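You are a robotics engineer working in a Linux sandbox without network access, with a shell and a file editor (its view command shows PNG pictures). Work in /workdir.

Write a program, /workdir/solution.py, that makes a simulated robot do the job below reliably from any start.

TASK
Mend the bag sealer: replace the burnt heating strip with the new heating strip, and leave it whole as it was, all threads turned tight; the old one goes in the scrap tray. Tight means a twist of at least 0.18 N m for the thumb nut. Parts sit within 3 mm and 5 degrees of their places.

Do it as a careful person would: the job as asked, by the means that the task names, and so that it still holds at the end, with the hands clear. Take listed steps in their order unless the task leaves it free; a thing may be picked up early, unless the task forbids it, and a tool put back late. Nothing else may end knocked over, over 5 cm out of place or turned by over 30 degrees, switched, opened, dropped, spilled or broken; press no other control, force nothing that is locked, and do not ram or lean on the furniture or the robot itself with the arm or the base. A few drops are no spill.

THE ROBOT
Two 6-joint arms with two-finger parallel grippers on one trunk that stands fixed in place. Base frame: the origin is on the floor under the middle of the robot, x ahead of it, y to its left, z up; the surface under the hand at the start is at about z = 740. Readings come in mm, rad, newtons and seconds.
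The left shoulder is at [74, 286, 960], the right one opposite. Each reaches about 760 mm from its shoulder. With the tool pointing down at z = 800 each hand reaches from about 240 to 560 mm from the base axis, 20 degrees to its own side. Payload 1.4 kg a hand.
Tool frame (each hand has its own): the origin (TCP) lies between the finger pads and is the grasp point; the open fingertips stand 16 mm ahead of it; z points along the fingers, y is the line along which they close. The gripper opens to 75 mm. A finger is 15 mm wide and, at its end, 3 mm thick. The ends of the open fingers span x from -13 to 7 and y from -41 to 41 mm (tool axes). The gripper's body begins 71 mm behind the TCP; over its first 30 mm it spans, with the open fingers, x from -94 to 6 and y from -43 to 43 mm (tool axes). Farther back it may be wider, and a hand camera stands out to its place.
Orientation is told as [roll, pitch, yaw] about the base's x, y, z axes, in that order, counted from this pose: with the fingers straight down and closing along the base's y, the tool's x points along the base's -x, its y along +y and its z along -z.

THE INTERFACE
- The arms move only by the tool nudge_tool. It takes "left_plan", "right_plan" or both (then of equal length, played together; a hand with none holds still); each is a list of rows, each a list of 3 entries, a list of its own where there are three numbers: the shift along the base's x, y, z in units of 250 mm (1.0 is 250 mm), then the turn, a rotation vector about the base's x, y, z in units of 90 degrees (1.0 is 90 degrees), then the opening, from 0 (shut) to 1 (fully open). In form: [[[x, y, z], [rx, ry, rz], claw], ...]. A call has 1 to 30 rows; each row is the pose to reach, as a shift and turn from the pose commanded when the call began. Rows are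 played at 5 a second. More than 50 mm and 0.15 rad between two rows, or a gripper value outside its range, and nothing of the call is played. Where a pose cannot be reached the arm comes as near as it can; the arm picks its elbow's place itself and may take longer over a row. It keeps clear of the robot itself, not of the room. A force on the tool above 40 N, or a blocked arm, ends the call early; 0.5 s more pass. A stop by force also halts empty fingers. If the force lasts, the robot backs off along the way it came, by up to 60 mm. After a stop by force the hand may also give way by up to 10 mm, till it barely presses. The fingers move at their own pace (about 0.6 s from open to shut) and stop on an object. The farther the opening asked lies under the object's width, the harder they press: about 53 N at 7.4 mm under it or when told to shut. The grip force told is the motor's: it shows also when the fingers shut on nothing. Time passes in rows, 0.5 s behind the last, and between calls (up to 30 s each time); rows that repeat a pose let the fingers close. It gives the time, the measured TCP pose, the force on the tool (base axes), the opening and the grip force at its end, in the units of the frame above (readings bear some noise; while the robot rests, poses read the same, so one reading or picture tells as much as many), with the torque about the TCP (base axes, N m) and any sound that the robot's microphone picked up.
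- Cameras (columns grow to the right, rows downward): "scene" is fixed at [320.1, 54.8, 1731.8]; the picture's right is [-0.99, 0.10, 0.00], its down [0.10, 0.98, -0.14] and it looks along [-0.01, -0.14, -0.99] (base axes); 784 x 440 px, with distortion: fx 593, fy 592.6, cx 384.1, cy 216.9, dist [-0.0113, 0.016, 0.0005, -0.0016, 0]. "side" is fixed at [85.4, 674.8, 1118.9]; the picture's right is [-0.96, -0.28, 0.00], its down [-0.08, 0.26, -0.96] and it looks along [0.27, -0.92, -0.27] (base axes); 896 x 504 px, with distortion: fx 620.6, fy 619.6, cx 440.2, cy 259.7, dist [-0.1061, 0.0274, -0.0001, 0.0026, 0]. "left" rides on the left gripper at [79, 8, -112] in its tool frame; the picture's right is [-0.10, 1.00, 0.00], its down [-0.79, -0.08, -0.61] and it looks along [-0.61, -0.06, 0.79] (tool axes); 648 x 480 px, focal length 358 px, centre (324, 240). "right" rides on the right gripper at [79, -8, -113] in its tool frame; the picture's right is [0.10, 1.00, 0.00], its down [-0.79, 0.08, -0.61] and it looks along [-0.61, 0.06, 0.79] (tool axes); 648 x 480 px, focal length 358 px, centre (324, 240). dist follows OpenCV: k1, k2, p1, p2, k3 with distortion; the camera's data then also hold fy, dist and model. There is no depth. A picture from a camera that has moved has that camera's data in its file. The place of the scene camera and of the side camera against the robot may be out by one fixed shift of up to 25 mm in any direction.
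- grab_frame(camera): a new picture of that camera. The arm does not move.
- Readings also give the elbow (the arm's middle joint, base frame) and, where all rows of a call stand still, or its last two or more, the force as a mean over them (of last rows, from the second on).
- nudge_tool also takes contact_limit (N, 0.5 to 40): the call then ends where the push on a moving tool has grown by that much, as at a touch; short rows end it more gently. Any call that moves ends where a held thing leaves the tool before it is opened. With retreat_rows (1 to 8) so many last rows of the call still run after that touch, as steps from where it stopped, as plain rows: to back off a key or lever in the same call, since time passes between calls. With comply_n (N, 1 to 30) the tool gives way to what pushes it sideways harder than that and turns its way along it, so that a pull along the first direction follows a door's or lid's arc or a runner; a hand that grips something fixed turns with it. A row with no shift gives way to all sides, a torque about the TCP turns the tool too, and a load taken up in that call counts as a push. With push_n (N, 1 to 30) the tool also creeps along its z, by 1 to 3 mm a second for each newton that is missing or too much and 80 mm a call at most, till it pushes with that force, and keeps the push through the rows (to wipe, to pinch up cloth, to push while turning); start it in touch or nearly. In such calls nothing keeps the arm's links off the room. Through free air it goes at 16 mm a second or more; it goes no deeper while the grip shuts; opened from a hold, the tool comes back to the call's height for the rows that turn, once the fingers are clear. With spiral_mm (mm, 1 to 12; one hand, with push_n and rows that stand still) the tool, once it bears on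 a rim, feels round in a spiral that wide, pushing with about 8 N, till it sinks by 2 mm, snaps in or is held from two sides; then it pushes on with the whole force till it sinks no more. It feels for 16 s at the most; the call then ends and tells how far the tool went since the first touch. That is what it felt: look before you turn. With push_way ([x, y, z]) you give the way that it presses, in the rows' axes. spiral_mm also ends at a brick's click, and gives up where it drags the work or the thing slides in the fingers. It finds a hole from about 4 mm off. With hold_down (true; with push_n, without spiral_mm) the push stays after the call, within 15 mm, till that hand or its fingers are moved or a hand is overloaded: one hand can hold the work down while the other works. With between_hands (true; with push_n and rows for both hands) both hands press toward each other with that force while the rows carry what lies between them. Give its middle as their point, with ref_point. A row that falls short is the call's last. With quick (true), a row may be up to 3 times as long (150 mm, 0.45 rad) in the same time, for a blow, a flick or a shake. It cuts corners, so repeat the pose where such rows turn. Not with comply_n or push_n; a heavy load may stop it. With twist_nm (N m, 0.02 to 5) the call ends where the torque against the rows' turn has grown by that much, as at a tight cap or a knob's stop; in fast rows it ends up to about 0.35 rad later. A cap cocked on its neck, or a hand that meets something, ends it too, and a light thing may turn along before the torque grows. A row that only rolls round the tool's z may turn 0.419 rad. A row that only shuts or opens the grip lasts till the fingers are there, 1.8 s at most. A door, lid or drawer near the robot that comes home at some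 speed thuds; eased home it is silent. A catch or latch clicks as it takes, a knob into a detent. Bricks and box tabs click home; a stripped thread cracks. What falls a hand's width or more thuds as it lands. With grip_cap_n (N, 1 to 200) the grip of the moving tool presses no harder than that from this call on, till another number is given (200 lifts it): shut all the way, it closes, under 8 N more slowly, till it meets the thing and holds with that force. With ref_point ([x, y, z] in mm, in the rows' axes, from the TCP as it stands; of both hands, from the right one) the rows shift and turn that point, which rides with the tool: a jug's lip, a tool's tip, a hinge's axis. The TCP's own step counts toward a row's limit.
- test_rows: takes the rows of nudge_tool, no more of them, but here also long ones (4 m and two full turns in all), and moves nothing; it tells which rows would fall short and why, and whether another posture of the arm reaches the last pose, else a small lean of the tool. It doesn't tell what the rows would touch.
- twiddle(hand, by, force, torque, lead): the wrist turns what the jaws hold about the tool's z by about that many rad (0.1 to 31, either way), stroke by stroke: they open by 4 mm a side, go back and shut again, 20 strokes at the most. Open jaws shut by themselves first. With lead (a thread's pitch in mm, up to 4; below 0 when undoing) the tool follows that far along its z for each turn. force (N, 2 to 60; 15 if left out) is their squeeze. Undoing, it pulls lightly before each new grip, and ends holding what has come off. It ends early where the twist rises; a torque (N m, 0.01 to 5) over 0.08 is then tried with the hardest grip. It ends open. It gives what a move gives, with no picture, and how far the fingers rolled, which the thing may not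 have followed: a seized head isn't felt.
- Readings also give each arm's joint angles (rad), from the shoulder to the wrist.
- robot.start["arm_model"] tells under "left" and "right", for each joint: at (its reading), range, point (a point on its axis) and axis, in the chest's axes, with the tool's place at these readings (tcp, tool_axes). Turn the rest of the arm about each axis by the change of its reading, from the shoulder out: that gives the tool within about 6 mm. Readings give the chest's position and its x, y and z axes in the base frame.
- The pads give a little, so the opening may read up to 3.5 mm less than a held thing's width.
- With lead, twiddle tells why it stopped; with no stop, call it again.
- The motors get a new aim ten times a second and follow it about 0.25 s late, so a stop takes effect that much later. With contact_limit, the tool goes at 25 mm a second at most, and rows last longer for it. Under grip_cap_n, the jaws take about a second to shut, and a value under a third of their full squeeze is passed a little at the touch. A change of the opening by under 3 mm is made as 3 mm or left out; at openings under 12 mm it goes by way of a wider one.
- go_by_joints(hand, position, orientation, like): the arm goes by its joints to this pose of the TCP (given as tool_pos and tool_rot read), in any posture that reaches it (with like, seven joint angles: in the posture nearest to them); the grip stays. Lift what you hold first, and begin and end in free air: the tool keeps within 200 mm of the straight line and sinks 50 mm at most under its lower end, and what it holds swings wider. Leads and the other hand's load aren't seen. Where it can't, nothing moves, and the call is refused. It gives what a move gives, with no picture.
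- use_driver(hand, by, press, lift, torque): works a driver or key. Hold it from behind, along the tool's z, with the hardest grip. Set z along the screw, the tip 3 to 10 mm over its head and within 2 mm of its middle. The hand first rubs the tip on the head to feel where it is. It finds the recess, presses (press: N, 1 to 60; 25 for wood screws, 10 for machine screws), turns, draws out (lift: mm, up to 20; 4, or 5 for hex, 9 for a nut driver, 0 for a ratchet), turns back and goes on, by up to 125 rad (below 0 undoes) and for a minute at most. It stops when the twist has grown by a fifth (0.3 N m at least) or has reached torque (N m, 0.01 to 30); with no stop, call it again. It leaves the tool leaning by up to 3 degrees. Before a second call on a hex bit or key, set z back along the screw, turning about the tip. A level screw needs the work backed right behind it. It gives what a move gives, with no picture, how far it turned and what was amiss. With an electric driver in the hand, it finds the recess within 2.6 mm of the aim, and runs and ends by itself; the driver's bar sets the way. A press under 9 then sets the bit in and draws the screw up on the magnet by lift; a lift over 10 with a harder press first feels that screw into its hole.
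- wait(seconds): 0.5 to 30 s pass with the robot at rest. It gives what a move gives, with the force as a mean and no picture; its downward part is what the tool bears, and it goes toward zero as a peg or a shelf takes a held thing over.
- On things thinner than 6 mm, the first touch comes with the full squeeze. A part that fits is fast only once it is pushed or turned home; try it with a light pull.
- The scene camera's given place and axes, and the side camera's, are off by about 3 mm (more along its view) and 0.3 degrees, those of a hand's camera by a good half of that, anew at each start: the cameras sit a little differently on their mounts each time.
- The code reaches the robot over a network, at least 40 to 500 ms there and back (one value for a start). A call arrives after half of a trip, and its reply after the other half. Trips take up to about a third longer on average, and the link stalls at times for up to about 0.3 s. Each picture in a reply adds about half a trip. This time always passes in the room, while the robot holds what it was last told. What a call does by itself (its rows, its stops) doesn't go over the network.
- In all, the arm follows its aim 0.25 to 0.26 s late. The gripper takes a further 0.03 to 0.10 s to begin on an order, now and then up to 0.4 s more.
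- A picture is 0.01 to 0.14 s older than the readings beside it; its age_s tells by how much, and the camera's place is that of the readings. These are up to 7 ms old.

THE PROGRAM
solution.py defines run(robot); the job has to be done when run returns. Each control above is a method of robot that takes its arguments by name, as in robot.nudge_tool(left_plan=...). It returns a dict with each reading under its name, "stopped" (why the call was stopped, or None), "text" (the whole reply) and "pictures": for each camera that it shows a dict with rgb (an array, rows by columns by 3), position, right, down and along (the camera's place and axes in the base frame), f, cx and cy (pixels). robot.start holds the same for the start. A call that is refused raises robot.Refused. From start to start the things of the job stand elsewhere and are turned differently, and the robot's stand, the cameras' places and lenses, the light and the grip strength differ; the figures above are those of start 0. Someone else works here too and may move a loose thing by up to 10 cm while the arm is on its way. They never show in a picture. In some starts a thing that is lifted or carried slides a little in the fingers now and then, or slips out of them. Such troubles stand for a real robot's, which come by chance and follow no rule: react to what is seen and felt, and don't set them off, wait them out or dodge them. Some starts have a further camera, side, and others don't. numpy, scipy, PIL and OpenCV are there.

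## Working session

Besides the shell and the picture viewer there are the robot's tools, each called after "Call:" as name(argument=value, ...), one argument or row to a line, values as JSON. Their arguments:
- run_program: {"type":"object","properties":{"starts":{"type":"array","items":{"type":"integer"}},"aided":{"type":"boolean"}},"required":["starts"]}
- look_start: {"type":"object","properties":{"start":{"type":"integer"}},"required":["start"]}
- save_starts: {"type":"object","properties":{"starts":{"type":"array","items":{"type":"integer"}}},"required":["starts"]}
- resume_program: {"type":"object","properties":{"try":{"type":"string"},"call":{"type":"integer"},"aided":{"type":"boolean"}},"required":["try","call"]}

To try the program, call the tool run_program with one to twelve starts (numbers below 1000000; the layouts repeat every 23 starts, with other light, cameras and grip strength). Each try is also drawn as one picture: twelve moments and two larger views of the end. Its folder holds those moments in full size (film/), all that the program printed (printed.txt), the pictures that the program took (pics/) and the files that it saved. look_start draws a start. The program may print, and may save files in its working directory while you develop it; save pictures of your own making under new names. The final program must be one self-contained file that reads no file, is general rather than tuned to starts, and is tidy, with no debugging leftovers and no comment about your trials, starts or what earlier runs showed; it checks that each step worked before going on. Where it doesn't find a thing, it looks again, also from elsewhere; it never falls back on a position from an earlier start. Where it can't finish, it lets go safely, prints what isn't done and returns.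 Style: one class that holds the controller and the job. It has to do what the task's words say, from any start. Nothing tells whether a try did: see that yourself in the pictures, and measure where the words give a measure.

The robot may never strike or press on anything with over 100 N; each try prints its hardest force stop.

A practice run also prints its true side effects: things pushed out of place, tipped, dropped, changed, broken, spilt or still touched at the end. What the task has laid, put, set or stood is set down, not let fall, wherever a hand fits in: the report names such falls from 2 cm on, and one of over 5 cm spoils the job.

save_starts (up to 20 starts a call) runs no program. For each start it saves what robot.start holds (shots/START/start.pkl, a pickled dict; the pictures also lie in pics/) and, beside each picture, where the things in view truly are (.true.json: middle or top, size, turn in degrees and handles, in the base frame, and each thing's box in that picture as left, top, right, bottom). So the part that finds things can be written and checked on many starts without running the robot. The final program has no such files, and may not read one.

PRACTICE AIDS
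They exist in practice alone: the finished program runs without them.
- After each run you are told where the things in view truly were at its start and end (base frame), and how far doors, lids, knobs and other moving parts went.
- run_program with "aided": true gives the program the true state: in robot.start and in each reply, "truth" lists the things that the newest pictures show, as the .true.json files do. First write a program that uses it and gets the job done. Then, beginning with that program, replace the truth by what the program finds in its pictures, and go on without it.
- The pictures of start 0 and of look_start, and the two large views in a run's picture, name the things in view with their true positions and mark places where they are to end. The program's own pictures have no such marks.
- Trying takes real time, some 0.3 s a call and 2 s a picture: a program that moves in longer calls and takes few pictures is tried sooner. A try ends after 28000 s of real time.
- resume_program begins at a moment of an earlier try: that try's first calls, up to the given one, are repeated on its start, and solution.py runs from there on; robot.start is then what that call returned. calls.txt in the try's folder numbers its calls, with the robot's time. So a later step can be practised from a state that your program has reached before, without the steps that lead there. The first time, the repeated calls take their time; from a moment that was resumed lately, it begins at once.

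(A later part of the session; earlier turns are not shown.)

```bash
cd /workdir && sed -n 268,350p src/c_job.py
```

```text
        side, ends = SIDE[hand], [(end, room(end) - 2) for end in (start, goal)]
        least, up, over = min(0, ends[0][1]), self.aloft(hand, start), self.aloft(hand, goal)
        inward = flat((60, 300 * side, 0), -0.4 * side) @ frame((-60, -300 * side, 0))
        hubs = [hand_pose((x, y, 930), yaw)
                for x, y in ((310, 150 * side), (300, 300 * side), (330, 0), self.belief[12:14])
                for yaw in (-0.5 * side, yaw_of(goal) + np.pi, yaw_of(start) + np.pi)]
        hubs += [inward @ up, inward @ over]
        best = (-np.inf, None)
        for stops in [[goal], [up, goal], [over, goal], [up, over, goal]] + [[up, hub, over, goal] for hub in hubs]:
            rooms = np.array([(room(pose), wanted(pose)) for leg in zip([start] + stops, stops)
                              for pose in between(*leg, 15)])
            spare = (rooms[:, 0] - rooms[:, 1]).min()
            if rooms[:, 0].min() > least and spare > best[0] + 1:
                best = spare, stops
            if best[0] >= 0:
                break
        stops = best[1]
        if best[0] < -8 and ends[1][1] > least - 2:
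            targets = random_poses(hand, 200, self.tries)
            stops = detour(start, goal, lambda pose: room(pose) > max(least, wanted(pose) - 8), targets) or stops
        return stops and [pose for leg in zip([start] + stops, stops) for pose in between(*leg) + [leg[1]]]

    def travel(self, hand, goal, opening=None, alone=True):
        """Take a hand to a pose through free air; alone, once the other one is out of the way."""
        if alone:
            self.go_home([OTHER[hand]])
        if opening and opening < self.opening[hand] - 10:
            self.set_fingers(hand, opening)
        held = self.held_by(hand)
        width = 2 * self.parts[held.name].half[1] if held else opening or self.opening[hand]
        poses = self.route(hand, self.aim(hand), goal, width, held)
        if not poses:
            raise Setback(f"no free way for the {hand} hand")
        if self.play(hand, poses, opening) or np.linalg.norm(self.off(hand, goal)) > 20:
            raise Setback(f"the {hand} arm was stopped on its way")

    def home(self, hand):
        """Where a hand waits: turned and shifted as far as it, and what it holds, need to clear the sealer's lever."""
        room = partial(self.room, hand, opening=75, blocks=self.sealer_blocks(), held=self.held_by(hand))
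        ways = [stepped(home, np.r_[0, 0, 0, yaw * UP]) for home in HOMES[hand] for yaw in (0, 0.6, -0.6, 1.2, -1.2)]
        return ways[0] if room(ways[0]) > 30 else max(ways, key=lambda way: min(room(way), 30))

    def go_home(self, hands=SIDE):
        for hand in hands:
            home = self.home(hand)
            self.waiting[hand] = arm_balls(hand, home, 75)
            if np.linalg.norm(self.off(hand, home)) > 30:
                self.travel(hand, home, alone=False)

    def lower(self, hand, pose):
        """Go down to a pose, pressing with a few newtons at most. Returns how far above it the hand came to rest."""
        extra = 0
        for _ in range(3):
            self.go(hand, raised(pose, -extra), step=4.0, touching=True, contact_limit=15)
            above = -self.off(hand, pose)[2]
            if above < 1.8 or extra >= 8:
                break
            extra = min(8, extra + above)
        return above

    # ------------------------------------------------------------ seeing

    def look(self, hand):
        view = make_view(self.robot.grab_frame(camera=hand)["pictures"][hand])
        view.hand, view.reading = hand, view.pose @ inv(self.camera[hand])
        self.aim_view(view)
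        view.blind |= shade(view, [at(view.tool, hull) for hull in finger_hulls(self.state[f"{hand}_grip_width"])], 3)
        view.blind |= behind_stand(view.pose[:3, 3], rays_of(view))
        return view

    def aim_view(self, view):
        view.tool = self.bent(view.hand, view.reading) @ view.reading
        view.pose = view.tool @ frame(self.mount[view.hand]) @ self.camera[view.hand]

    def find_mount(self, hand):
        """Measure how the hand's camera sits, by where it sees the open fingertips."""
        view = make_view(self.robot.grab_frame(camera=hand)["pictures"][hand])
        view.pose = self.camera[hand]
        model = finger_model(self.state[f"{hand}_grip_width"])
        found = locate(view, model, np.eye(4), (2, 2, 2, 0.01, 0.01, 0.01), span=4)
        if found.share > 0.3:
            self.mount[hand] = -found.pose[:3, 3]
```

```bash
cd /workdir && sed -n 620,1010p src/c_job.py
```

```text
    def room_at_part(self, hand, name, pose, grip, opening):
        """The room that a hand has around a part and above it, the table apart; none if it can't see it from there."""
        eye = (raised(pose @ grip, HOVER) @ self.camera[hand])[:3, 3]
        near_end = at(grip, TIP) * (1, 0, 0) - (min(40, self.parts[name].half[0]), 0, 0)
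        if behind_stand(eye, at(pose, near_end) - eye):
            return -50
        blocks = self.blocks(PARTS if pose[2, 3] > TABLE + RAIL else [name], name == self.stray)[1:]
        room, above = self.room(hand, pose @ grip, opening, blocks), raised(pose @ grip, self.hover(name, pose))
        return room if room < 0 else min(room, self.room(hand, above, opening, blocks))

    def way_to_hold(self, hand, name, pose, grip, margin=1.5):
        """Of the equal turns of a part at a pose, a roomy one in which the hand can hold it by that grip, or None.

        The cover is kept the same way round unless that leaves hardly any room.
        """
        ways, best = [pose @ flat((0, 0, 0), np.pi * k) for k in (0, 1)], None
        if self.parts[name].round:
            yaw = np.arctan2(pose[1, 3] - 300 * SIDE[hand], pose[0, 3] - 60)
            ways = [flat(pose[:3, 3], yaw + k * DEG) for k in (0, 20, -20, 40, -40, 60, -60, 80, -80, 100, -100)]
        for way in ways:
            room = self.room_at_part(hand, name, way, grip, self.parts[name].opening)
            if room > margin:
                best, margin = way, room
                if room > (12 if self.parts[name].round else 4 if name == "cover" else 8):
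                    break
        return best

    def holds(self, name, poses, grips, margin=1.5):
        """Each (hand, grip, pose) by which a part can be held at one of the poses; after setbacks, in another order."""
        first = self.tries // 2 % len(grips)
        for grip in grips[first:] + grips[:first]:
            for hand in ("right", "left") if self.tries < 4 else ("left", "right"):
                ways = (self.way_to_hold(hand, name, pose, grip, margin) for pose in poses)
                way = next((way for way in ways if way is not None), None)
                if way is not None:
                    yield SimpleNamespace(hand=hand, grip=grip, pose=way)

    def bare_table(self):
        """A grid of places on the table, and how far the table or the spares tray is seen to be bare around each."""
        tops = [top_view(view, TABLE, (390, -65), (240, 540), 5) for view in self.overviews]
        places = tops[0][0]
        bare = np.any([(maps["table"] + maps["green"] > 0.5) & seen for _, maps, seen in tops], axis=0)
        bare = (bare & (places[..., 0] < 565)).astype(np.uint8)
        bare = cv2.morphologyEx(bare, cv2.MORPH_CLOSE, np.ones((3, 3), np.uint8))
        return places, cv2.distanceTransform(bare, cv2.DIST_L2, 3) * 5

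    def barred_to(self, name):
        """Blocks in which a part isn't put down: around the other things, beyond the hinge and in the scrap tray."""
        taken = {other: pose for other, pose in self.reserved.items() if other in self.fitted} | self.lying
        return self.blocks([name])[1:] + BODY + [
            (self.sealer(), (-900, -300, -RAIL), (-150, 50, 0)), (self.lying["scrap"], (-160, -55, -4), (160, 55, 12)),
            *[(pose, self.parts[other].hull[0] - 10, self.parts[other].hull[-1] + 10)
              for other, pose in taken.items() if other in PARTS and other != name]]

    def free_spots(self, name, near):
        """Places on the table or in the spares tray where a part can lie with room around it, the nearest first."""
        thing = self.parts[name]
        places, clear = self.bare_table()
        yaws = [0] if thing.round else yaw_of(self.sealer()) + np.arange(-90, 90, 15) * DEG
        points = places[::3, ::3][clear[::3, ::3] > 20] + thing.depth * UP
        poses = np.repeat([flat((0, 0, 0), yaw) for yaw in yaws], len(points), axis=0)
        poses[:, :3, 3] = np.tile(points, (len(yaws), 1))
        balls = np.tile(thing.balls, (len(poses), 1, 1))
        balls[..., :3] = thing.balls[:, :3] @ poses[:, :3, :3].transpose(0, 2, 1) + poses[:, None, :3, 3]
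        cells = (balls[..., 1::-1] - places[0, 0, 1::-1]) / 5
        free = np.minimum(gap(balls, self.barred_to(name)), sample(clear, cells).min(1) - thing.half[1])
        cost = (np.linalg.norm(poses[:, :2, 3] - near[:2, 3], axis=1) + 4 * np.maximum(0, poses[:, 0, 3] - 480)
                - 5 * np.minimum(free, 35) - 60 * abs(poses[:, :3, 0] @ near[:3, 0]))
        if thing.round:    # a nut is hard to get at beside the sealer, under its lever, close by and far out
            cost -= 3 * np.minimum(gap(balls, [(self.sealer(), (-900, -400, -RAIL), (145, 60, 0))]), 90)
            cost += 3 * np.maximum(0, abs(poses[:, 0, 3] - 360) - 60)
        return (raised(poses[i], self.floor_at(poses[i, :3, 3]) - TABLE) for i in np.argsort(cost) if free[i] > 12)

    def can_get_to(self, name, take):
        """Whether there is a free way from home to above a part that is held like that."""
        above = raised(take.pose @ take.grip, HOVER)
        return self.route(take.hand, self.home(take.hand), above, self.parts[name].opening, None)

    def can_carry(self, name, take, pose):
        """Whether there is a free way from above where a part is taken to above that pose."""
        start, goal = (raised(end @ take.grip, self.hover(name, end)) for end in (take.pose, pose))
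        return self.route(take.hand, start, goal, 24, SimpleNamespace(name=name, pose=inv(take.grip), shifts=[0]))

    def takes(self, name, grips):
        """Each (hand, grip, pose) by which a part can be reached and held where it is; if need be, without room."""
        holds = partial(self.holds, name, [self.place_of(name)], grips)
        return (take for take in holds(1.5 if any(holds()) else -3) if self.can_get_to(name, take))

    def way_to_park(self, name, takes, then=None):
        """A free spot and the one of the ways to take the part that can put it there.

        then: ways to hold it, one of which must be able to take it from that spot.
        """
        def within_reach(spot, hold):
            return all(self.way_to_hold(hold.hand, name, frame(shift) @ spot, hold.grip) is not None
                       for shift in box((-6, 6), (-6, 6), (0,)))

        def spots_for(take, margin):
            for spot in self.free_spots(name, take.pose):
                way = self.way_to_hold(take.hand, name, spot, take.grip, margin)
                if (way is not None and self.room(take.hand, raised(way @ take.grip, 60), 32, self.blocks()) > 20
                        and any(within_reach(spot, hold) for hold in then or [take])):
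                    yield SimpleNamespace(hand=take.hand, grip=take.grip, pose=way)

        for margin, some in zip((9, 1.5), tee(takes)):
            for take in some:
                for put in islice(spots_for(take, margin), 8):
                    if self.can_carry(name, take, put.pose) and self.can_get_to(name, put):
                        return take, put.pose
        raise Setback(f"no place to put the {self.parts[name].title} down")

    def ways_to_goal(self, name):
        """The ways to hold a part where it is to end: the burnt strip in the scrap tray, the others on the sealer."""
        if name in NUTS:
            return [self.plan_turning(name)]
        if name == "old":
            spots = [self.lying["scrap"] @ flat((x, y, self.parts[name].depth), yaw * DEG) for x, y, yaw in SCRAP_SPOTS]
            return list(self.holds(name, spots, self.parts[name].grips[:5]))
        seats, grips = [self.sealer() @ self.parts[name].seat], self.parts[name].grips
        return list(self.holds(name, seats, grips[:3])) or list(self.holds(name, seats, grips[:5], 0))

    def way_to_take(self, name, ends):
        """The first of the given ways to hold a part that can bring it there, and how it is taken then; or None."""
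        for end in ends:
            pose = self.way_to_hold(end.hand, name, self.place_of(name), end.grip)
            take = SimpleNamespace(hand=end.hand, grip=end.grip, pose=pose)
            if pose is not None and self.can_get_to(name, take) and self.can_carry(name, take, end.pose):
                return end, take
        return None

    def way_to_move(self, name, then):
        """As way_to_park, by any grip. If need be the cover leaves the sealer for any spot, and is moved on later."""
        try:
            return self.way_to_park(name, self.takes(name, self.parts[name].grips), then)
        except Setback:
            if then and name == "cover" and name in self.fitted:
                return self.way_to_move(name, None)
            raise

    def reserve_spots(self):
        """Keep spots for the cover and, if it has to change hands, the burnt strip: few places suit them."""
        self.reserved = {}
        for name in ("old", "cover"):
            if name in self.fitted and (name == "cover" or not self.way_to_take(name, self.ways_to_goal(name))):
                with suppress(Setback):
                    self.reserved[name] = self.way_to_move(name, self.ways_to_goal(name))[1]

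    def turning_range(self, hand, grip, seat, ahead):
        """The lowest and the highest yaw to which a hand can turn a nut at that seat, or None if it can't get there."""
        blocks = self.blocks(PARTS)

        def fits(yaw, heights):
            tool = flat(seat[:3, 3], yaw) @ grip
            return all(self.room(hand, raised(tool, height), 37, blocks) > 6 for height in heights)

        def limit(side):
            yaws = ahead + side * 5 * DEG * np.arange(17)
            return next((yaw for yaw, beyond in zip(yaws, yaws[1:]) if not fits(beyond, (2, 10 + 5 * side))), yaws[-1])

        return (limit(-1), limit(1)) if fits(ahead, (0, HOVER + THREAD)) else None

    def plan_turning(self, name):
        """The hand, the grip and the range of yaws with which a nut is best turned on its stud."""
        seat, best = self.sealer() @ self.parts[name].seat, None
        for hand in SIDE:
            x, y = seat[:2, 3] - (60, 300 * SIDE[hand])
            ahead = np.arctan2(y, x)
            for rank, grip in enumerate(TURNING_GRIPS):
                low, high = self.turning_range(hand, grip, seat, ahead) or (ahead, ahead)
                score = min(high - low, 2.4) - 0.1 * rank - 0.05 * np.hypot(x, y) / 100
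                if high - low > 0.6 and (not best or score > best.score):
                    spare = max(0, high - low - 2.4) / 2
                    best = SimpleNamespace(hand=hand, grip=grip, low=low + spare, high=high - spare, score=score,
                                           pose=flat(seat[:3, 3], ahead))
        if not best:
            raise Setback(f"no hand can turn the {self.parts[name].title}")
        return best

    # ------------------------------------------------------------ taking and putting

    def opening_for(self, name, hand, pose, grip):
        """The widest opening that has room around a part. On the sealer it is one that can't take hold of the rail."""
        thing, on_rail = self.parts[name], pose[2, 3] > TABLE + RAIL and name not in NUTS
        widest = thing.opening if is_tilted(pose @ grip) else 32 if on_rail else 75
        rooms = {wide: self.room_at_part(hand, name, pose, grip, wide)
                 for wide in thing.opening + np.array([12, 6, 0]) if wide <= widest}
        return next(wide for wide, room in rooms.items() if room > min(9, rooms[thing.opening]) - 0.5)

    def approach(self, name, take):
        """Bring the open fingers around a part, looking first. Returns the part's pose as the hand has it."""
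        thing, hand, pose = self.parts[name], take.hand, take.pose
        for _ in range(3):
            opening = self.opening_for(name, hand, pose, take.grip)
            self.travel(hand, raised(pose @ take.grip, HOVER), opening)
            view = self.look(hand)
            if name in self.fitted:
                seen = raised(self.see_sealer(view) @ thing.seat, self.fitted[name])
            else:
                self.last[name] = self.lying.pop(name)
                seen = self.see_part(view, name, pose)
            turned = 0 if thing.round else wrap(2 * (yaw_of(seen) - yaw_of(pose))) / 2
            slope = 0 if thing.round or abs(seen[2, 0]) < 2.5 * DEG else np.arcsin(seen[2, 0])
            before, pose = pose, sloped(seen[:3, 3], yaw_of(pose) + turned, slope)
            if name not in self.fitted:
                self.lying[name] = pose
            if np.linalg.norm(at(pose @ take.grip, TIP) - at(before @ take.grip, TIP)) < 7 and abs(turned) < 4 * DEG:
                break
        else:
            raise Setback(f"the looks at the {thing.title} don't agree")
        if not thing.round:
            tip = at(pose @ take.grip, TIP)
            pose = raised(pose, at(inv(pose), tip)[2] - at(inv(seen), tip)[2])
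        self.settle(hand, raised(pose @ take.grip, thing.depth + 5), 1.8, opening)
        if self.lower(hand, pose @ take.grip) > 3:
            raise Setback(f"the fingers don't get around the {thing.title}")
        return pose

    def shut_on(self, thing, hand):
        """Shut the fingers, and tell whether they have stopped at a part's width."""
        self.set_fingers(hand, 0)
        return -5 < self.state[f"{hand}_grip_width"] - 2 * thing.half[1] < 2.5

    def grasp(self, name, hand, pose):
        """Shut the fingers on a part that lies between them at that pose.

        A tilted hand stands on its lower finger, and has to sink as they shut.
        """
        if is_tilted(self.aim(hand)):
            for _ in range(4):
                self.play(hand, [raised(self.aim(hand), -1)] * 2, self.opening[hand] - 3, True)
        if not self.shut_on(self.parts[name], hand):
            if name == "old" and name in self.fitted:    # it may have left the rail inside the cover
                del self.fitted[name]
                self.buried, self.last[name] = True, self.lying["cover"]
            raise Setback(f"the fingers missed the {self.parts[name].title}")
        self.hold(name, hand, pose)

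    def hold(self, name, hand, pose):
        """Note that the shut fingers hold a part that was at that pose, and have drawn it to their middle."""
        held = inv(self.tool(hand)) @ pose
        if not self.parts[name].round:
            held = frame((0, 0, 0), turn([0, 0, wrap(np.pi - yaw_of(held))])) @ held
        held[1, 3] -= at(held, at(inv(held), TIP) * (0 if self.parts[name].round else (1, 0, 1)))[1]
        self.held = SimpleNamespace(name=name, hand=hand, pose=held, grasped=held, shifts=[0])
        if name == self.stray and self.is_fit(name):
            self.stray, self.searched = None, []

    def lift(self):
        """Lift the held part clear of where it lay."""
        hand, name = self.held.hand, self.held.name
        self.lying[name] = self.place_of(name)
        self.fitted.pop(name, None)
        self.rise(hand, self.hover(name, self.lying[name]), 4.0)
        del self.lying[name]

    def put(self, pose):
        """Set the held part down at a pose."""
        hand, name = self.held.hand, self.held.name
        self.travel(hand, raised(pose @ inv(self.held.pose), HOVER))
        if self.parts[name] is PARTS[name]:
            self.see_held(self.look(hand))
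        goal = pose @ inv(self.held.pose)
        self.go(hand, raised(goal, 14), step=12.0)
        if self.lower(hand, raised(goal, -1)) > (7 if self.parts[name].round else 13) + 2 * self.tries:
            raise Setback(f"something is under the {self.parts[name].title}")
        self.lying[name] = pose
        self.let_go(hand, self.parts[name].opening)

    def let_go(self, hand, opening):
        """Ease the hand, open it and raise it."""
        self.held = None
        self.play(hand, [self.tool(hand)] * 2, None, True)
        self.set_fingers(hand, opening)
        self.rise(hand, HOVER, 10.0)

    def fetch(self, name, ends):
        """Take a part in one of the given ways to hold it at its goal; if need be, by way of a free spot.

        Returns that way.
        """
        way = self.way_to_take(name, ends)
        if ends and not way:
            self.park(name, ends)
            way = self.way_to_take(name, ends)
        if not way:
            raise Setback(f"no hand can bring the {self.parts[name].title} to its place")
        end, take = way
        self.grasp(name, take.hand, self.approach(name, take))
        self.lift()
        return end

    def park(self, name, then):
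        """Move a part to a free spot from which one of those ways to hold it can take it."""
        take, spot = self.way_to_move(name, then)
        self.grasp(name, take.hand, self.approach(name, take))
        self.lift()
        self.put(spot)

    # ------------------------------------------------------------ a fallen part

    def is_fit(self, name):
        """Whether a part can go to its place the way it lies; the burnt strip may lie either way up."""
        return self.parts[name] is PARTS[name] or name == "old"

    def uncover(self):
        """Move the cover aside, and look for the burnt strip as for a fallen part."""
        self.park("cover", self.ways_to_goal("cover"))
        self.buried, self.stray = False, "old"
        self.find_things()

    def examine(self, name):
        """Look at the fallen part from close by, to tell just where and in which attitude it lies.

        Returns the way in which a nut's top faces, which its brass insert tells.
        """
        stands = self.holds(name, [raised(self.lying[name], 20)], self.parts[name].grips)
        stand = next((stand for stand in stands if self.can_get_to(name, stand)), None)
        if stand:
            self.travel(stand.hand, raised(stand.pose @ stand.grip, HOVER), self.parts[name].opening + 12)
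            view, fits = self.look(stand.hand), []
            for thing in ATTITUDES[name]:
                self.parts[name] = thing
                found = self.match_part(view, name, self.rest(name, stand.pose), 30)
                fits.append((found.share + 0.3 * (thing is PARTS[name] and found.share > 0.7), thing, found))
            _, self.parts[name], found = max(fits, key=lambda entry: entry[0])
            if found.share > 0.6:
                self.lying[name] = self.rest(name, found.pose)
                brass = colours(view.rgb)["brass"] * shade(view, [at(found.pose, self.parts[name].hull * 0.8)], 0)
                return (view.pose - found.pose)[:3, 3] * (1 if brass.sum() > 15 else -1)
        self.searched.append(at(self.lying[name], self.parts[name].hull))
        raise Setback(f"the {self.parts[name].title} isn't where it seemed to be")

    def way_to_roll(self, name, facing):
        """A way to take a toppled nut and, at a free spot, a leaning pose from which it falls onto its next face."""
        thing, blocks, spots = self.parts[name], self.blocks([name])[1:], list(self.free_spots(name, self.lying[name]))
        for take in self.takes(name, thing.grips):
            lean = np.arcsin(take.grip[0, 2])
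            angle = -75 * DEG * np.sign(lean) if thing.round else 55 * DEG * np.sign(facing @ take.pose[:3, 0])
            if not -36 < (lean + angle) / DEG < 46:
                continue
            height = thing.half[0] * np.sin(abs(angle)) + thing.depth / 2 * (np.cos(angle) - 2)
            for spot, yaw in product(spots[::len(spots) // 60 + 1], np.arange(0, 360, 45) * DEG):
                pose = sloped(spot[:3, 3] + height * UP, yaw, angle) @ frame(thing.depth / 2 * UP)
                if (self.room(take.hand, pose @ take.grip, thing.opening, blocks) > 18
                        and self.can_carry(name, take, pose)):
                    return SimpleNamespace(take=take, pose=pose, spot=spot)
        return None

    def way_to_pass(self, name):
        """A way to take a toppled bar, and the poses in which the hands hold it together from two of its sides."""
        thing, blocks = self.parts[name], self.blocks([name], True)
        roll = (90 if thing.depth == PARTS[name].depth else 45) * DEG
        for take, z, x, yaw, lean in product(self.takes(name, thing.grips[:5]),
                                             (900, 950, 1000), (350, 300, 400), (0, 15, -15), (15, 0, 30)):
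            sides = {hand: flat((x, 0, z), yaw * DEG) @ frame(axes=turn([-roll * SIDE[hand], 0, 0])) for hand in SIDE}
            pose = sides[OTHER[take.hand]] @ frame(PARTS[name].depth / 2 * UP)
            tools = {take.hand: sides[take.hand] @ frame(thing.depth / 2 * UP) @ take.grip,
                     OTHER[take.hand]: pose @ hand_pose((60, 0, -PARTS[name].depth - 2), 0, lean)}
            left, right = (arm_balls(hand, tools[hand], 50) for hand in SIDE)
            if ((np.linalg.norm(left[:, None, :3] - right[:, :3], axis=-1) - left[:, 3:] - right[:, 3]).min() > 20
                    and all(min(linkage(hand, tool)[2], self.room(hand, tool, 50, blocks)) > 20
                            for hand in SIDE for tool in (tools[hand], tools[hand] @ BACK))):
                return SimpleNamespace(take=take, pose=pose, tools=tools)
        return None

    def pass_over(self, way):
        """Give the held bar to the other hand, which takes it by the face that may be its top."""
        name, giver, taker = self.held.name, self.held.hand, OTHER[self.held.hand]
        self.travel(giver, way.tools[giver])
        self.settle(giver, way.tools[giver], 3)
        self.travel(taker, way.tools[taker] @ BACK, 50, alone=False)
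        self.settle(taker, way.tools[taker], 3)
        taken = self.shut_on(PARTS[name], taker)
        if taken:
            self.parts[name] = PARTS[name]
            self.hold(name, taker, way.pose)
            self.stray = name
        free = giver if taken else taker
        self.set_fingers(free, 50)
        self.go(free, way.tools[free] @ BACK, step=12.0)
        if not taken:
            raise Setback(f"the {taker} hand missed the {PARTS[name].title}")

    def recover(self):
        """Move the fallen part to a free spot, and turn it over on the way if it has toppled."""
        name = self.stray
        facing = self.examine(name)
        way = not self.is_fit(name) and (self.way_to_roll(name, facing) if name in NUTS else self.way_to_pass(name))
        if not way:
            level_holds = [SimpleNamespace(hand=hand, grip=self.parts[name].grips[0]) for hand in SIDE]
            return self.park(name, self.ways_to_goal(name) if self.is_fit(name) else level_holds)
```

```bash
cd /workdir && cat src/d_run.py
```

```text
    # ------------------------------------------------------------ the whole job

    def is_ready(self):
        """Whether a hand that can fit the new strip can take it where it lies."""
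        return self.way_to_take("new", self.ways_to_goal("new")) is not None

    def lay_ready(self):
        self.park("new", self.ways_to_goal("new"))
        if not self.is_ready():
            raise Setback("no hand can bring the new strip to its place")

    def scrap(self):
        """Lay the burnt strip in the scrap tray, which is found again if it has moved meanwhile."""
        ends = [self.fetch("old", self.ways_to_goal("old"))]
        hand, grip = ends[0].hand, ends[0].grip
        for _ in range(3):
            self.travel(hand, raised(ends[0].pose @ inv(self.held.pose), HOVER))
            if not self.tray_moved("scrap"):
                return self.put(ends[0].pose)
            self.follow_sealer(self.look_over())
            self.find_tray("scrap")
            ends = [end for end in self.ways_to_goal("old") if end.hand == hand and end.grip is grip]
            if not ends:
                break
        raise Setback("the scrap tray has moved")

    def is_scrapped(self):
        if "old" not in self.lying:
            return False
        corners = at(inv(self.lying["scrap"]) @ self.lying["old"], PARTS["old"].hull)
        return np.all(abs(corners[:, :2]) < (162, 57))

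    def steps_left(self):
        """What is still to do, in order, as (description, action)."""
        steps = [] if self.surveyed else [("find the things", self.survey)]
        if self.stray:
            steps.append((f"pick up the {PARTS[self.stray].title}", self.recover))
        if self.buried:
            steps.append(("look for the burnt strip under the cover", self.uncover))
        if "old" in self.fitted:
            if "new" in self.lying and not self.is_ready():
                steps.append(("lay the new strip ready", self.lay_ready))
            steps += [(f"take the {name} nut off", partial(self.unscrew, name)) for name in NUTS if name in self.fitted]
            if "cover" in self.fitted:
                steps.append(("take the cover off", lambda: self.park("cover", self.ways_to_goal("cover"))))
        if not self.is_scrapped():
            steps.append(("lay the burnt strip in the scrap tray", self.scrap))
        steps += [(f"fit the {PARTS[name].title}", partial(self.install, name))
                  for name in ("new", "cover") if name not in self.fitted or "old" in self.fitted]
        return steps + [(f"screw the {name} nut on", partial(self.screw_on, name))
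                        for name in NUTS if name not in self.tight]

    def clear_hands(self):
        """Raise the hands out of the work; one that holds no loose part opens first."""
        for hand in SIDE:
            if at(self.tool(hand), TIP)[2] > TABLE + RAIL + 60:
                continue
            if self.held_by(hand):
                self.rise(hand, HOVER, 4.0)
            else:
                self.set_fingers(hand, max(self.opening[hand], self.state[f"{hand}_grip_width"] + 10))
                self.rise(hand, HOVER, 10.0)

    def set_aside(self):
        """Put the held part down on a free spot."""
        held = self.held
        take = SimpleNamespace(hand=held.hand, grip=inv(held.pose), pose=self.tool(held.hand) @ held.pose)
        self.put(self.way_to_park(held.name, [take])[1])

    def regroup(self):
        """After a setback, free the hands and find the things anew."""
        self.clear_hands()
        self.glance()
        if self.held:
            self.follow_sealer(self.look_over())
            self.set_aside()
        if self.surveyed:
            self.find_things()
            if self.tries > 1:
                self.overviews += self.other_views(True)

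    def run(self):
        """Work through the steps; after a setback regroup, and go on from the state that is found."""
        trouble = None
        for _ in range(50):
            try:
                if trouble:
                    self.regroup()
                if self.steps_left():
                    self.steps_left()[0][1]()
                trouble, self.tries = None, 0
                if not self.steps_left():
                    self.find_things()
                    if not self.steps_left():
                        print("The sealer is mended.")
                        return
            except TROUBLES as setback:
                trouble, self.tries = setback, self.tries + 1
                print(f"Setback: {setback}.")
                if self.tries > 7:
                    break
        self.give_up()

    def give_up(self):
        for action in (self.clear_hands, lambda: self.held and self.set_aside(), self.go_home):
            with suppress(*TROUBLES):
                action()
        print("Not done: " + "; ".join(description for description, _ in self.steps_left()) + ".")


def run(robot):
    Mender(robot).run()
```

```bash
cd /workdir && sed -n 1010,1225p src/c_job.py; cut -c1-220 runs/073_start216/log.txt | grep -v "^ *[0-9.]* #[0-9]*   nudge" | sed -n 1,70p
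```

```text
            return self.park(name, self.ways_to_goal(name) if self.is_fit(name) else level_holds)
        self.grasp(name, way.take.hand, self.approach(name, way.take))
        self.lift()
        if name in NUTS:
            self.put(way.pose)
            self.lying[name] = way.spot
        else:
            self.pass_over(way)
            self.set_aside()

    # ------------------------------------------------------------ nuts

    def swing(self, plan, point, yaw, opening, pace=0.22, **options):
        """Set the fingers, then turn the hand about a nut's axis to a yaw, by so many radians a row."""
        middle = (plan.low + plan.high) / 2
        now = middle + wrap(yaw_of(self.aim(plan.hand) @ inv(plan.grip)) - middle)
        yaws = np.linspace(now, yaw, int(abs(yaw - now) / pace) + 2)[1:]
        poses = [self.aim(plan.hand)] + [flat(point, each) @ plan.grip for each in [*yaws, yaw]]
        stopped = self.play(plan.hand, poses, opening, opening < 26, quick=pace > 0.14, **options)
        if opening < 26 and self.state[f"{plan.hand}_grip_width"] < 21:
            raise Setback("the fingers missed the nut")
        return stopped

    def comes_off(self, name, hand, pose):
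        """Pull lightly at the gripped nut at that pose, and tell whether it has left its stud; it is then held."""
        before, aim = self.tool(hand), self.aim(hand)
        for pull, rise in ((10, 2.5), (18, 9)):
            self.go(hand, raised(aim, pull), step=2.5, touching=True)
            if -self.off(hand, before)[2] < rise:
                self.go(hand, aim, step=4.0, touching=True)
                return False
        self.hold(name, hand, self.tool(hand) @ inv(before) @ pose)
        del self.fitted[name]
        return True

    def unscrew(self, name):
        """Turn a nut off its stud and put it on the table."""
        plan = self.plan_turning(name)
        hand, thing = plan.hand, self.parts[name]
        self.reserve_spots()
        _, spot = self.way_to_park(name, [plan])
        point = self.approach(name, plan)[:3, 3]
        if self.fitted[name] == THREAD:    # it has fallen back, and jams unless the thread takes it first
            self.swing(plan, point, plan.high, thing.opening)
            self.swing(plan, point, plan.low, 17)
            self.fitted[name] -= lead(plan.high - plan.low)
        for _ in range(60):
            self.swing(plan, point, plan.low, thing.opening)
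            rise = min(lead(plan.high - plan.low), THREAD - self.fitted[name])
            self.fitted[name] += rise
            point = point + rise * UP
            self.swing(plan, point, plan.high, 17)
            if self.fitted[name] > THREAD - 0.4 and self.comes_off(name, hand, flat(point, plan.high)):
                self.go(hand, raised(plan.pose @ plan.grip, HOVER + THREAD))
                return self.put(spot)
        raise Setback(f"the {thing.title} doesn't come off")

    def start_nut(self, name, plan):
        """Set the held nut on its stud and give it a first turn. Returns the middle of its seat."""
        self.travel(plan.hand, raised(plan.pose, HOVER) @ inv(self.held.pose))
        goal = self.onto_stud(self.sight(plan.pose), 0)
        seat = goal[:3, 3] - self.held_off(goal)[0] * (1, 1, 0)
        self.swing(SimpleNamespace(**{**vars(plan), "grip": inv(self.held.pose)}), seat - 2 * UP, plan.low, 0, 0.09)
        self.held, self.fitted[name] = None, THREAD
        return seat

    def moment(self, hand):
        return self.state[f"{hand}_moment"][2]

    def tighten(self, plan, point, twist):
        """Turn the nut on in small steps, till the reading of its twist comes up to that much. Returns the highest."""
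        self.swing(plan, point, plan.high, self.parts["front"].opening)
        highest = 0.0
        for yaw in np.arange(plan.high, plan.low, -4 * DEG)[1:16]:
            self.swing(plan, point, yaw, 17)
            highest = max(highest, self.moment(plan.hand))
            if highest > twist:
                break
        return highest

    def screw_on(self, name):
        """Put a nut back and turn it tight."""
        plan, thing = self.plan_turning(name), self.parts[name]
        if name in self.fitted:
            seat = self.approach(name, plan)[:3, 3] - self.fitted[name] * UP
        else:
            self.fetch(name, [plan])
            seat = self.start_nut(name, plan)
        idle, twist = [], TIGHT
        for stroke in range(80):
            self.swing(plan, seat + self.fitted[name] * UP, plan.high, thing.opening)
            self.fitted[name] = max(0.0, self.fitted[name] - lead(plan.high - plan.low))
            point = seat + self.fitted[name] * UP
            stopped = self.swing(plan, point - (0 if stroke else 5) * UP, plan.low, 17, twist_nm=0.2)
            if stroke == 1 and self.comes_off(name, plan.hand, flat(point, plan.low)):
                raise Setback(f"the thread doesn't take the {thing.title}")
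            friction = max(0.0, np.median(idle)) if len(idle) > 2 else 0.05
            if not stopped and self.moment(plan.hand) < friction + 0.2:
                idle.append(self.moment(plan.hand))
                continue
            reached = self.tighten(plan, point, friction + twist) - friction
            if reached > twist:
                self.let_go(plan.hand, thing.opening)
                self.tight.add(name)
                return
            if reached > 0.18 and not self.fitted[name]:    # the fingers slip on the seated nut
                twist = max(0.24, twist - 0.04)
        raise Setback(f"the {thing.title} doesn't get tight")

    # ------------------------------------------------------------ onto the studs

    def sight(self, goal):
        """Look at the held part and the sealer together. Returns the goal on the sealer as the hand has it."""
        thing, view = self.parts[self.held.name], self.look(self.held.hand)
        if not self.see_held(view):
            self.held.shifts = [0] if thing.round else [-80, 30]    # it needs room for wherever it may have slid
            raise Setback(f"the {thing.title} sits askew in the fingers")
        seat = self.see_sealer(view) @ thing.seat
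        yaw = yaw_of(goal) + (0 if thing.round else wrap(2 * (yaw_of(seat) - yaw_of(goal))) / 2)
        return level(seat @ flat((0, 0, 0), yaw - yaw_of(seat)), thing.hole)

    def held_off(self, goal):
        """From the held part to a goal: the shift of its near hole, and the turn."""
        pose, hole = self.tool(self.held.hand) @ self.held.pose, self.parts[self.held.name].hole
        return at(goal, hole) - at(pose, hole), wrap(yaw_of(goal) - yaw_of(pose))

    def over(self, goal, height, tilt=0.0, yaw=0.0):
        """The held part's pose with its near hole that high over a goal, and its far end lifted and turned."""
        return raised(goal, height) @ hinged(self.parts[self.held.name].hole, tilt, yaw)

    def carry(self, poses, **options):
        """Take the held part through poses."""
        hand, poses = self.held.hand, [pose @ inv(self.held.pose) for pose in poses]
        return self.play(hand, between(self.aim(hand), poses[0], 3.0) + poses[1:] + poses[-1:], **options)

    def onto_stud(self, goal, tilt):
        """Bring the held part's near hole down over its stud. Returns the goal, seen anew.

        The aim is corrected on the way down, as the joints' friction then stays the same. A part that
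        bears on the stud sticks there, so after a miss it is lifted and aimed a little aside.
        """
        thing = self.parts[self.held.name]
        look = (lambda pose: pose) if thing.round else self.sight
        for attempt in range(18):
            aside = frame(0.75 * np.sqrt(max(0, attempt - 1)) * turn([0, 0, 2.4 * attempt])[:, 0])
            for height in (13, 9, 6, 3)[bool(attempt):]:
                self.carry([aside @ self.over(goal, thing.catch + height, tilt)])
                goal = look(goal) if height == 9 else goal
            if np.linalg.norm(self.held_off(aside @ goal)[0][:2]) < 1.3 or attempt % 3 == 2:
                self.carry([aside @ self.over(goal, thing.catch - 7, tilt)], touching=True)
                if -self.held_off(goal)[0][2] < thing.catch - 1:
                    self.carry([self.over(goal, thing.catch - SINK, tilt)], touching=True)
                    goal = look(goal)
                    off = self.held_off(goal)[0]
                    if -off[2] < thing.catch - (2.5 if thing.round else 5.5) and np.linalg.norm(off[:2]) < 4:
                        return goal
            self.carry([self.over(goal, thing.catch + 18, tilt)], touching=True)
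            goal = self.sight(goal) if thing.round else goal
        raise Setback(f"the {thing.title} doesn't go onto its stud")

    def onto_studs(self, goal):
        """Set the held bar on the studs: the near hole first, then, once it is in line, the far one.

        Returns the goal, seen anew.
        """
        tilt, height, trim = 5 * DEG, self.parts[self.held.name].catch - SINK, 0.0
        goal = self.onto_stud(self.sight(goal), tilt)
        for _ in range(6):
            astray = self.held_off(goal)[1]
            if abs(astray) < 0.2 * DEG:
                break
            trim += 0.8 * astray
            self.carry([self.over(goal, height, tilt, trim)], touching=True)
            goal = self.sight(goal)
        lowering = [self.over(goal, height, each, trim) for each in np.linspace(tilt, 0.5 * DEG, 6)]
        feeling = [self.over(goal, height, (0.5 - 2.5 * k) * DEG, (2 - k) * DEG * np.sin(3 * np.pi * k))
                   for k in np.linspace(0, 1, 19)[1:]]
        self.carry(lowering + feeling, touching=True)
        self.carry([self.over(goal, -3, -0.5 * DEG)], touching=True)
        return self.sight(goal)

    def is_seated(self, seat, pose):
        """Whether both holes of a bar at that pose are down on the studs."""
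        holes = box((-STUD_X, STUD_X), (0,), (0,))
        off = at(inv(seat) @ pose, holes) - holes
        return abs(off[:, :2]).max() < 4 and off[:, 2].max() < 5

    def check_seat(self, name, pose):
        """From its far end, see that a bar lies flat at that pose, in doubt from a second side too."""
        thing = self.parts[name]
        for swing in (0, 30):
            view = self.look_at("front" if pose[:3, 0] @ self.sealer()[:3, 0] > 0 else "rear", swing=swing)
            seat = aligned(self.see_sealer(view) @ thing.seat, pose)
            guesses = [seat @ hinged(thing.hole, tilt, 0) for tilt in (0, thing.catch / 2 / STUD_X)]
            found = max((locate(view, thing.model, guess, (1, 1, 1, 0.5, 2, 3), thing.hole, 2, 4) for guess in guesses),
                        key=lambda found: found.share)
            if found.share > 0.55 and self.is_seated(seat, found.pose):
                return
            if found.share > 0.8:
                break
        del self.fitted[name]
        self.lying[name], self.stray = found.pose, name
        raise Setback(f"the {thing.title} isn't down on both studs")

    def install(self, name):
        """Put a bar onto the studs."""
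        end = self.fetch(name, self.ways_to_goal(name))
        for _ in range(3):
            self.travel(end.hand, raised(end.pose, OVER_STUDS) @ inv(self.held.pose))
            goal = self.onto_studs(end.pose)
            if self.is_seated(goal, self.tool(end.hand) @ self.held.pose):
                self.fitted[name] = 0.0
                self.let_go(end.hand, self.parts[name].opening)
                return self.check_seat(name, goal)
            self.rise(end.hand, OVER_STUDS, 4.0)
        raise Setback(f"the {self.parts[name].title} doesn't go down on both studs")
   0.0 #0 > survey
   4.9 #3   locate 1 sealer_model span 10 share 0.94 vis 0.54 chg [  1.02   0.19 -10.05  -0.01  -0.04   1.02] sd [0.23 0.1  1.61 0.24 0.27 0.07]
   7.3 #5   locate 2 finger_model span 4 share 0.48 vis 1.0 chg [-0.49  0.14  0.12  0.   -0.   -0.  ] sd [0.08 0.04 0.19 0.01 0.01 0.01]
   7.3 #6   locate 3 finger_model span 4 share 0.47 vis 1.0 chg [-0.93  1.35 -0.22  0.    0.   -0.  ] sd [0.08 0.04 0.18 0.01 0.01 0.01]
   7.3 #6 > find_things
   7.3 #9   locate 4 sealer_model span 10 share 0.94 vis 0.54 chg [ 1.03  0.2  -9.85 -0.04 -0.05  1.02] sd [0.23 0.1  1.65 0.24 0.27 0.07]
  12.3 #11   locate 5 sealer_model span 60 share 0.93 vis 0.66 chg [-12.4   11.24   2.37   0.56   1.96   1.14] sd [0.19 0.24 0.43 0.15 0.1  0.06]
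  16.1 #13   locate 6 sealer_model span 32 share 0.9 vis 0.51 chg [-0.56 -1.18 -0.13  0.49  0.38 -0.14] sd [0.21 0.11 0.39 0.18 0.16 0.07]
  23.4 #16   locate 7 sealer_model span 60 share 0.9 vis 0.69 chg [-2.82  7.13 -1.01  1.43 -0.45 -0.54] sd [0.13 0.27 0.44 0.13 0.11 0.07]
  27.3 #18   locate 8 sealer_model span 32 share 0.95 vis 0.44 chg [-0.74 -1.53 -0.71  0.1  -0.26  0.04] sd [0.19 0.11 0.33 0.16 0.24 0.11]
  32.5 #22   locate 9 sealer_model span 10 share 0.92 vis 0.54 chg [ 1.05  0.18 -9.71 -0.02 -0.03  1.02] sd [0.23 0.1  1.66 0.24 0.27 0.07]
  32.5 #22   locate 10 new_strip_model span 6 share 0.89 vis 1.0 chg [-0.89  1.23 -0.03  0.01 -0.01  0.59] sd [0.31 0.18 0.49 0.1  0.1  0.09]
  32.5 #22   locate 11 new_strip_model span 6 share 0.12 vis 1.0 chg [ 0.8   0.65 -0.   -0.    0.    0.79] sd [1.68 0.26 0.5  0.1  0.1  0.18]
  32.5 #22   locate 12 new_strip_model span 6 share 0.45 vis 1.0 chg [ 3.92  0.79  0.03  0.01 -0.    0.61] sd [1.3  0.19 0.5  0.1  0.1  0.12]
  32.5 #22    shift [-8.32 -4.03  9.71  0.    0.   -0.07] mount [ 0.49 -0.14 -0.12] [ 0.93 -1.35  0.22] {'spares': '[ 276. -160.  744.] [ 0.  0. 88.]', 'scrap': '[328. 144. 744.] [0. 0. 2.]', 'new': '[ 181.3 -140.9  749.
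  32.5 #22 CHECKPOINT survey 22
  32.5 #22 > park new
  32.5 #22 > way_to_park new
  32.5 #22    spot right [ 270. -155.  753.] [ 0.  0. 81.] cpu 0.52
  32.5 #22 > approach new
  41.7 #25   locate 13 new_strip_model span 8 share 0.94 vis 0.61 chg [-0.86  2.91 -0.68 -0.2   0.36  0.48] sd [0.23 0.33 0.75 0.53 0.51 0.23]
  52.4 #34 !! SETBACK park the fingers missed the new strip
  52.4 #34 > regroup
  52.4 #34 > regroup
  56.0 #37   locate 14 sealer_model span 10 share 0.93 vis 0.54 chg [ 0.35  0.57 -0.19 -0.05 -0.04  0.95] sd [0.23 0.1  1.67 0.24 0.27 0.07]
  56.0 #37 > find_things
  60.1 #41   locate 15 sealer_model span 10 share 0.93 vis 0.54 chg [ 0.34  0.53 -0.1  -0.04 -0.02  0.94] sd [0.24 0.1  1.66 0.24 0.28 0.07]
  60.1 #41   locate 16 new_strip_model span 6 share 0.91 vis 1.0 chg [-1.46  1.34  0.01  0.01 -0.    0.84] sd [0.29 0.18 0.49 0.1  0.1  0.1 ]
  60.1 #41   locate 17 new_strip_model span 6 share 0.11 vis 1.0 chg [-1.28  1.1  -0.    0.    0.    0.8 ] sd [1.41 0.26 0.5  0.1  0.1  0.18]
  60.1 #41   locate 18 new_strip_model span 6 share 0.13 vis 1.0 chg [ 5.2   0.72 -0.   -0.    0.   -0.15] sd [0.67 0.25 0.5  0.1  0.1  0.18]
  60.1 #41    shift [-8.32 -4.05  9.81  0.    0.   -0.06] mount [ 0.49 -0.14 -0.12] [ 0.93 -1.35  0.22] {'spares': '[ 276. -160.  744.] [ 0.  0. 88.]', 'scrap': '[328. 144. 744.] [0. 0. 2.]', 'new': '[ 168.6 -146.4  749.
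  60.1 #41 CHECKPOINT regroup 41
  60.1 #41 CHECKPOINT regroup 41
  60.1 #41 > park new
  60.1 #41 > way_to_park new
  60.1 #41 !! SETBACK way_to_park no place to put the new strip down
  60.1 #41 > regroup
  60.1 #41 > regroup
  60.1 #42   locate 19 sealer_model span 10 share 0.93 vis 0.54 chg [ 0.39  0.53  0.25 -0.05 -0.03  0.95] sd [0.23 0.1  1.62 0.24 0.28 0.07]
  60.1 #42 > find_things
  60.1 #45   locate 20 sealer_model span 10 share 0.93 vis 0.54 chg [ 0.4   0.53 -0.07 -0.04 -0.04  0.96] sd [0.23 0.1  1.66 0.24 0.27 0.07]
  60.1 #45   locate 21 new_strip_model span 6 share 0.93 vis 1.0 chg [-1.41  1.34  0.03  0.01 -0.    0.84] sd [0.29 0.18 0.49 0.1  0.1  0.1 ]
  60.1 #45   locate 22 new_strip_model span 6 share 0.1 vis 1.0 chg [-1.23  1.1  -0.    0.    0.    0.8 ] sd [1.46 0.26 0.5  0.1  0.1  0.18]
  60.1 #45   locate 23 new_strip_model span 6 share 0.13 vis 1.0 chg [ 5.13  0.67 -0.   -0.    0.   -0.14] sd [0.68 0.25 0.5  0.1  0.1  0.19]
  60.1 #45    shift [-8.3  -4.01  9.88  0.    0.   -0.07] mount [ 0.49 -0.14 -0.12] [ 0.93 -1.35  0.22] {'spares': '[ 276. -160.  744.] [ 0.  0. 88.]', 'scrap': '[328. 144. 744.] [0. 0. 2.]', 'new': '[ 168.6 -146.4  749.
  97.5 #69 CHECKPOINT regroup 69
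  97.5 #69 CHECKPOINT regroup 69
  97.5 #69 > park new
  97.5 #69 > way_to_park new
  97.5 #69 !! SETBACK way_to_park no place to put the new strip down
  97.5 #69 > regroup
  97.5 #69 > regroup
  97.5 #70   locate 24 sealer_model span 10 share 0.93 vis 0.54 chg [ 0.37  0.55  0.04 -0.06 -0.06  0.94] sd [0.24 0.1  1.67 0.24 0.28 0.07]
  97.5 #70 > find_things
 102.1 #74   locate 25 sealer_model span 10 share 0.94 vis 0.54 chg [ 0.41  0.51  0.19 -0.04 -0.04  0.95] sd [0.23 0.1  1.66 0.24 0.27 0.07]
 102.1 #74   locate 26 new_strip_model span 6 share 0.93 vis 1.0 chg [-1.41  1.31 -0.    0.01 -0.01  0.83] sd [0.29 0.18 0.49 0.1  0.1  0.1 ]
 102.1 #74   locate 27 new_strip_model span 6 share 0.12 vis 1.0 chg [-1.87  1.15 -0.    0.    0.    0.84] sd [1.5  0.26 0.5  0.1  0.1  0.17]
 102.1 #74    shift [-8.31 -4.03  9.69  0.    0.   -0.07] mount [ 0.49 -0.14 -0.12] [ 0.93 -1.35  0.22] {'spares': '[ 276. -160.  744.] [ 0.  0. 88.]', 'scrap': '[328. 144. 744.] [0. 0. 2.]', 'new': '[ 168.6 -146.4  749.
 132.5 #98 CHECKPOINT regroup 98
 132.5 #98 CHECKPOINT regroup 98
 132.5 #98 > park new
 132.5 #98 > way_to_park new
 132.5 #98 !! SETBACK way_to_park no place to put the new strip down
 132.5 #98 > regroup
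 132.5 #98 > regroup
 132.5 #99   locate 28 sealer_model span 10 share 0.94 vis 0.53 chg [ 0.39  0.53 -0.38 -0.03 -0.04  0.95] sd [0.24 0.1  1.64 0.24 0.28 0.07]
 132.5 #99 > find_things
 136.9 #103   locate 29 sealer_model span 10 share 0.93 vis 0.54 chg [ 0.37  0.54 -0.02 -0.06 -0.04  0.93] sd [0.23 0.1  1.63 0.24 0.28 0.07]
 136.9 #103   locate 30 new_strip_model span 6 share 0.93 vis 1.0 chg [-1.5   1.27  0.01  0.01 -0.    0.85] sd [0.28 0.18 0.49 0.1  0.1  0.1 ]
 136.9 #103   locate 31 new_strip_model span 6 share 0.13 vis 1.0 chg [-1.64  1.12 -0.    0.    0.    0.83] sd [1.39 0.26 0.5  0.1  0.1  0.18]
```

```bash
cd /workdir && ls runs/072_start219 runs/072_start219/pics | head -120; head -5 runs/072_start219/calls.txt; wc -l runs/072_start219/calls.txt
```

```text
runs/072_start219:
calls.txt
film
film.png
pics
printed.txt
solution.py

runs/072_start219/pics:
000_left.json
000_left.png
000_right.json
000_right.png
000_scene.json
000_scene.png
000_side.json
000_side.png
003_scene.json
003_scene.png
005_left.json
005_left.png
006_right.json
006_right.png
007_scene.json
007_scene.png
008_left.json
008_left.png
009_right.json
009_right.png
012_left.json
012_left.png
014_left.json
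014_left.png
018_right.json
018_right.png
021_right.json
021_right.png
024_scene.json
024_scene.png
025_left.json
025_left.png
026_right.json
026_right.png
030_left.json
030_left.png
087_left.json
087_left.png
097_right.json
097_right.png
148_right.json
148_right.png
159_left.json
159_left.png
165_scene.json
165_scene.png
167_scene.json
167_scene.png
168_left.json
168_left.png
169_right.json
169_right.png
171_right.json
171_right.png
173_right.json
173_right.png
180_scene.json
180_scene.png
182_scene.json
182_scene.png
183_left.json
183_left.png
184_right.json
184_right.png
185_scene.json
185_scene.png
187_left.json
187_left.png
189_left.json
189_left.png
191_left.json
191_left.png
193_left.json
193_left.png
195_left.json
195_left.png
197_left.json
197_left.png
200_right.json
200_right.png
203_right.json
203_right.png
205_right.json
205_right.png
207_right.json
207_right.png
210_right.json
210_right.png
212_right.json
212_right.png
215_right.json
215_right.png
217_right.json
217_right.png
223_scene.json
223_scene.png
225_scene.json
225_scene.png
226_left.json
226_left.png
227_right.json
227_right.png
228_scene.json
228_scene.png
230_left.json
230_left.png
232_left.json
232_left.png
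234_left.json
234_left.png
236_left.json
1 2.7 s nudge_tool
2 4.7 s nudge_tool
3 4.9 s grab_frame
4 7.8 s nudge_tool
5 8.0 s grab_frame
377 runs/072_start219/calls.txt
```

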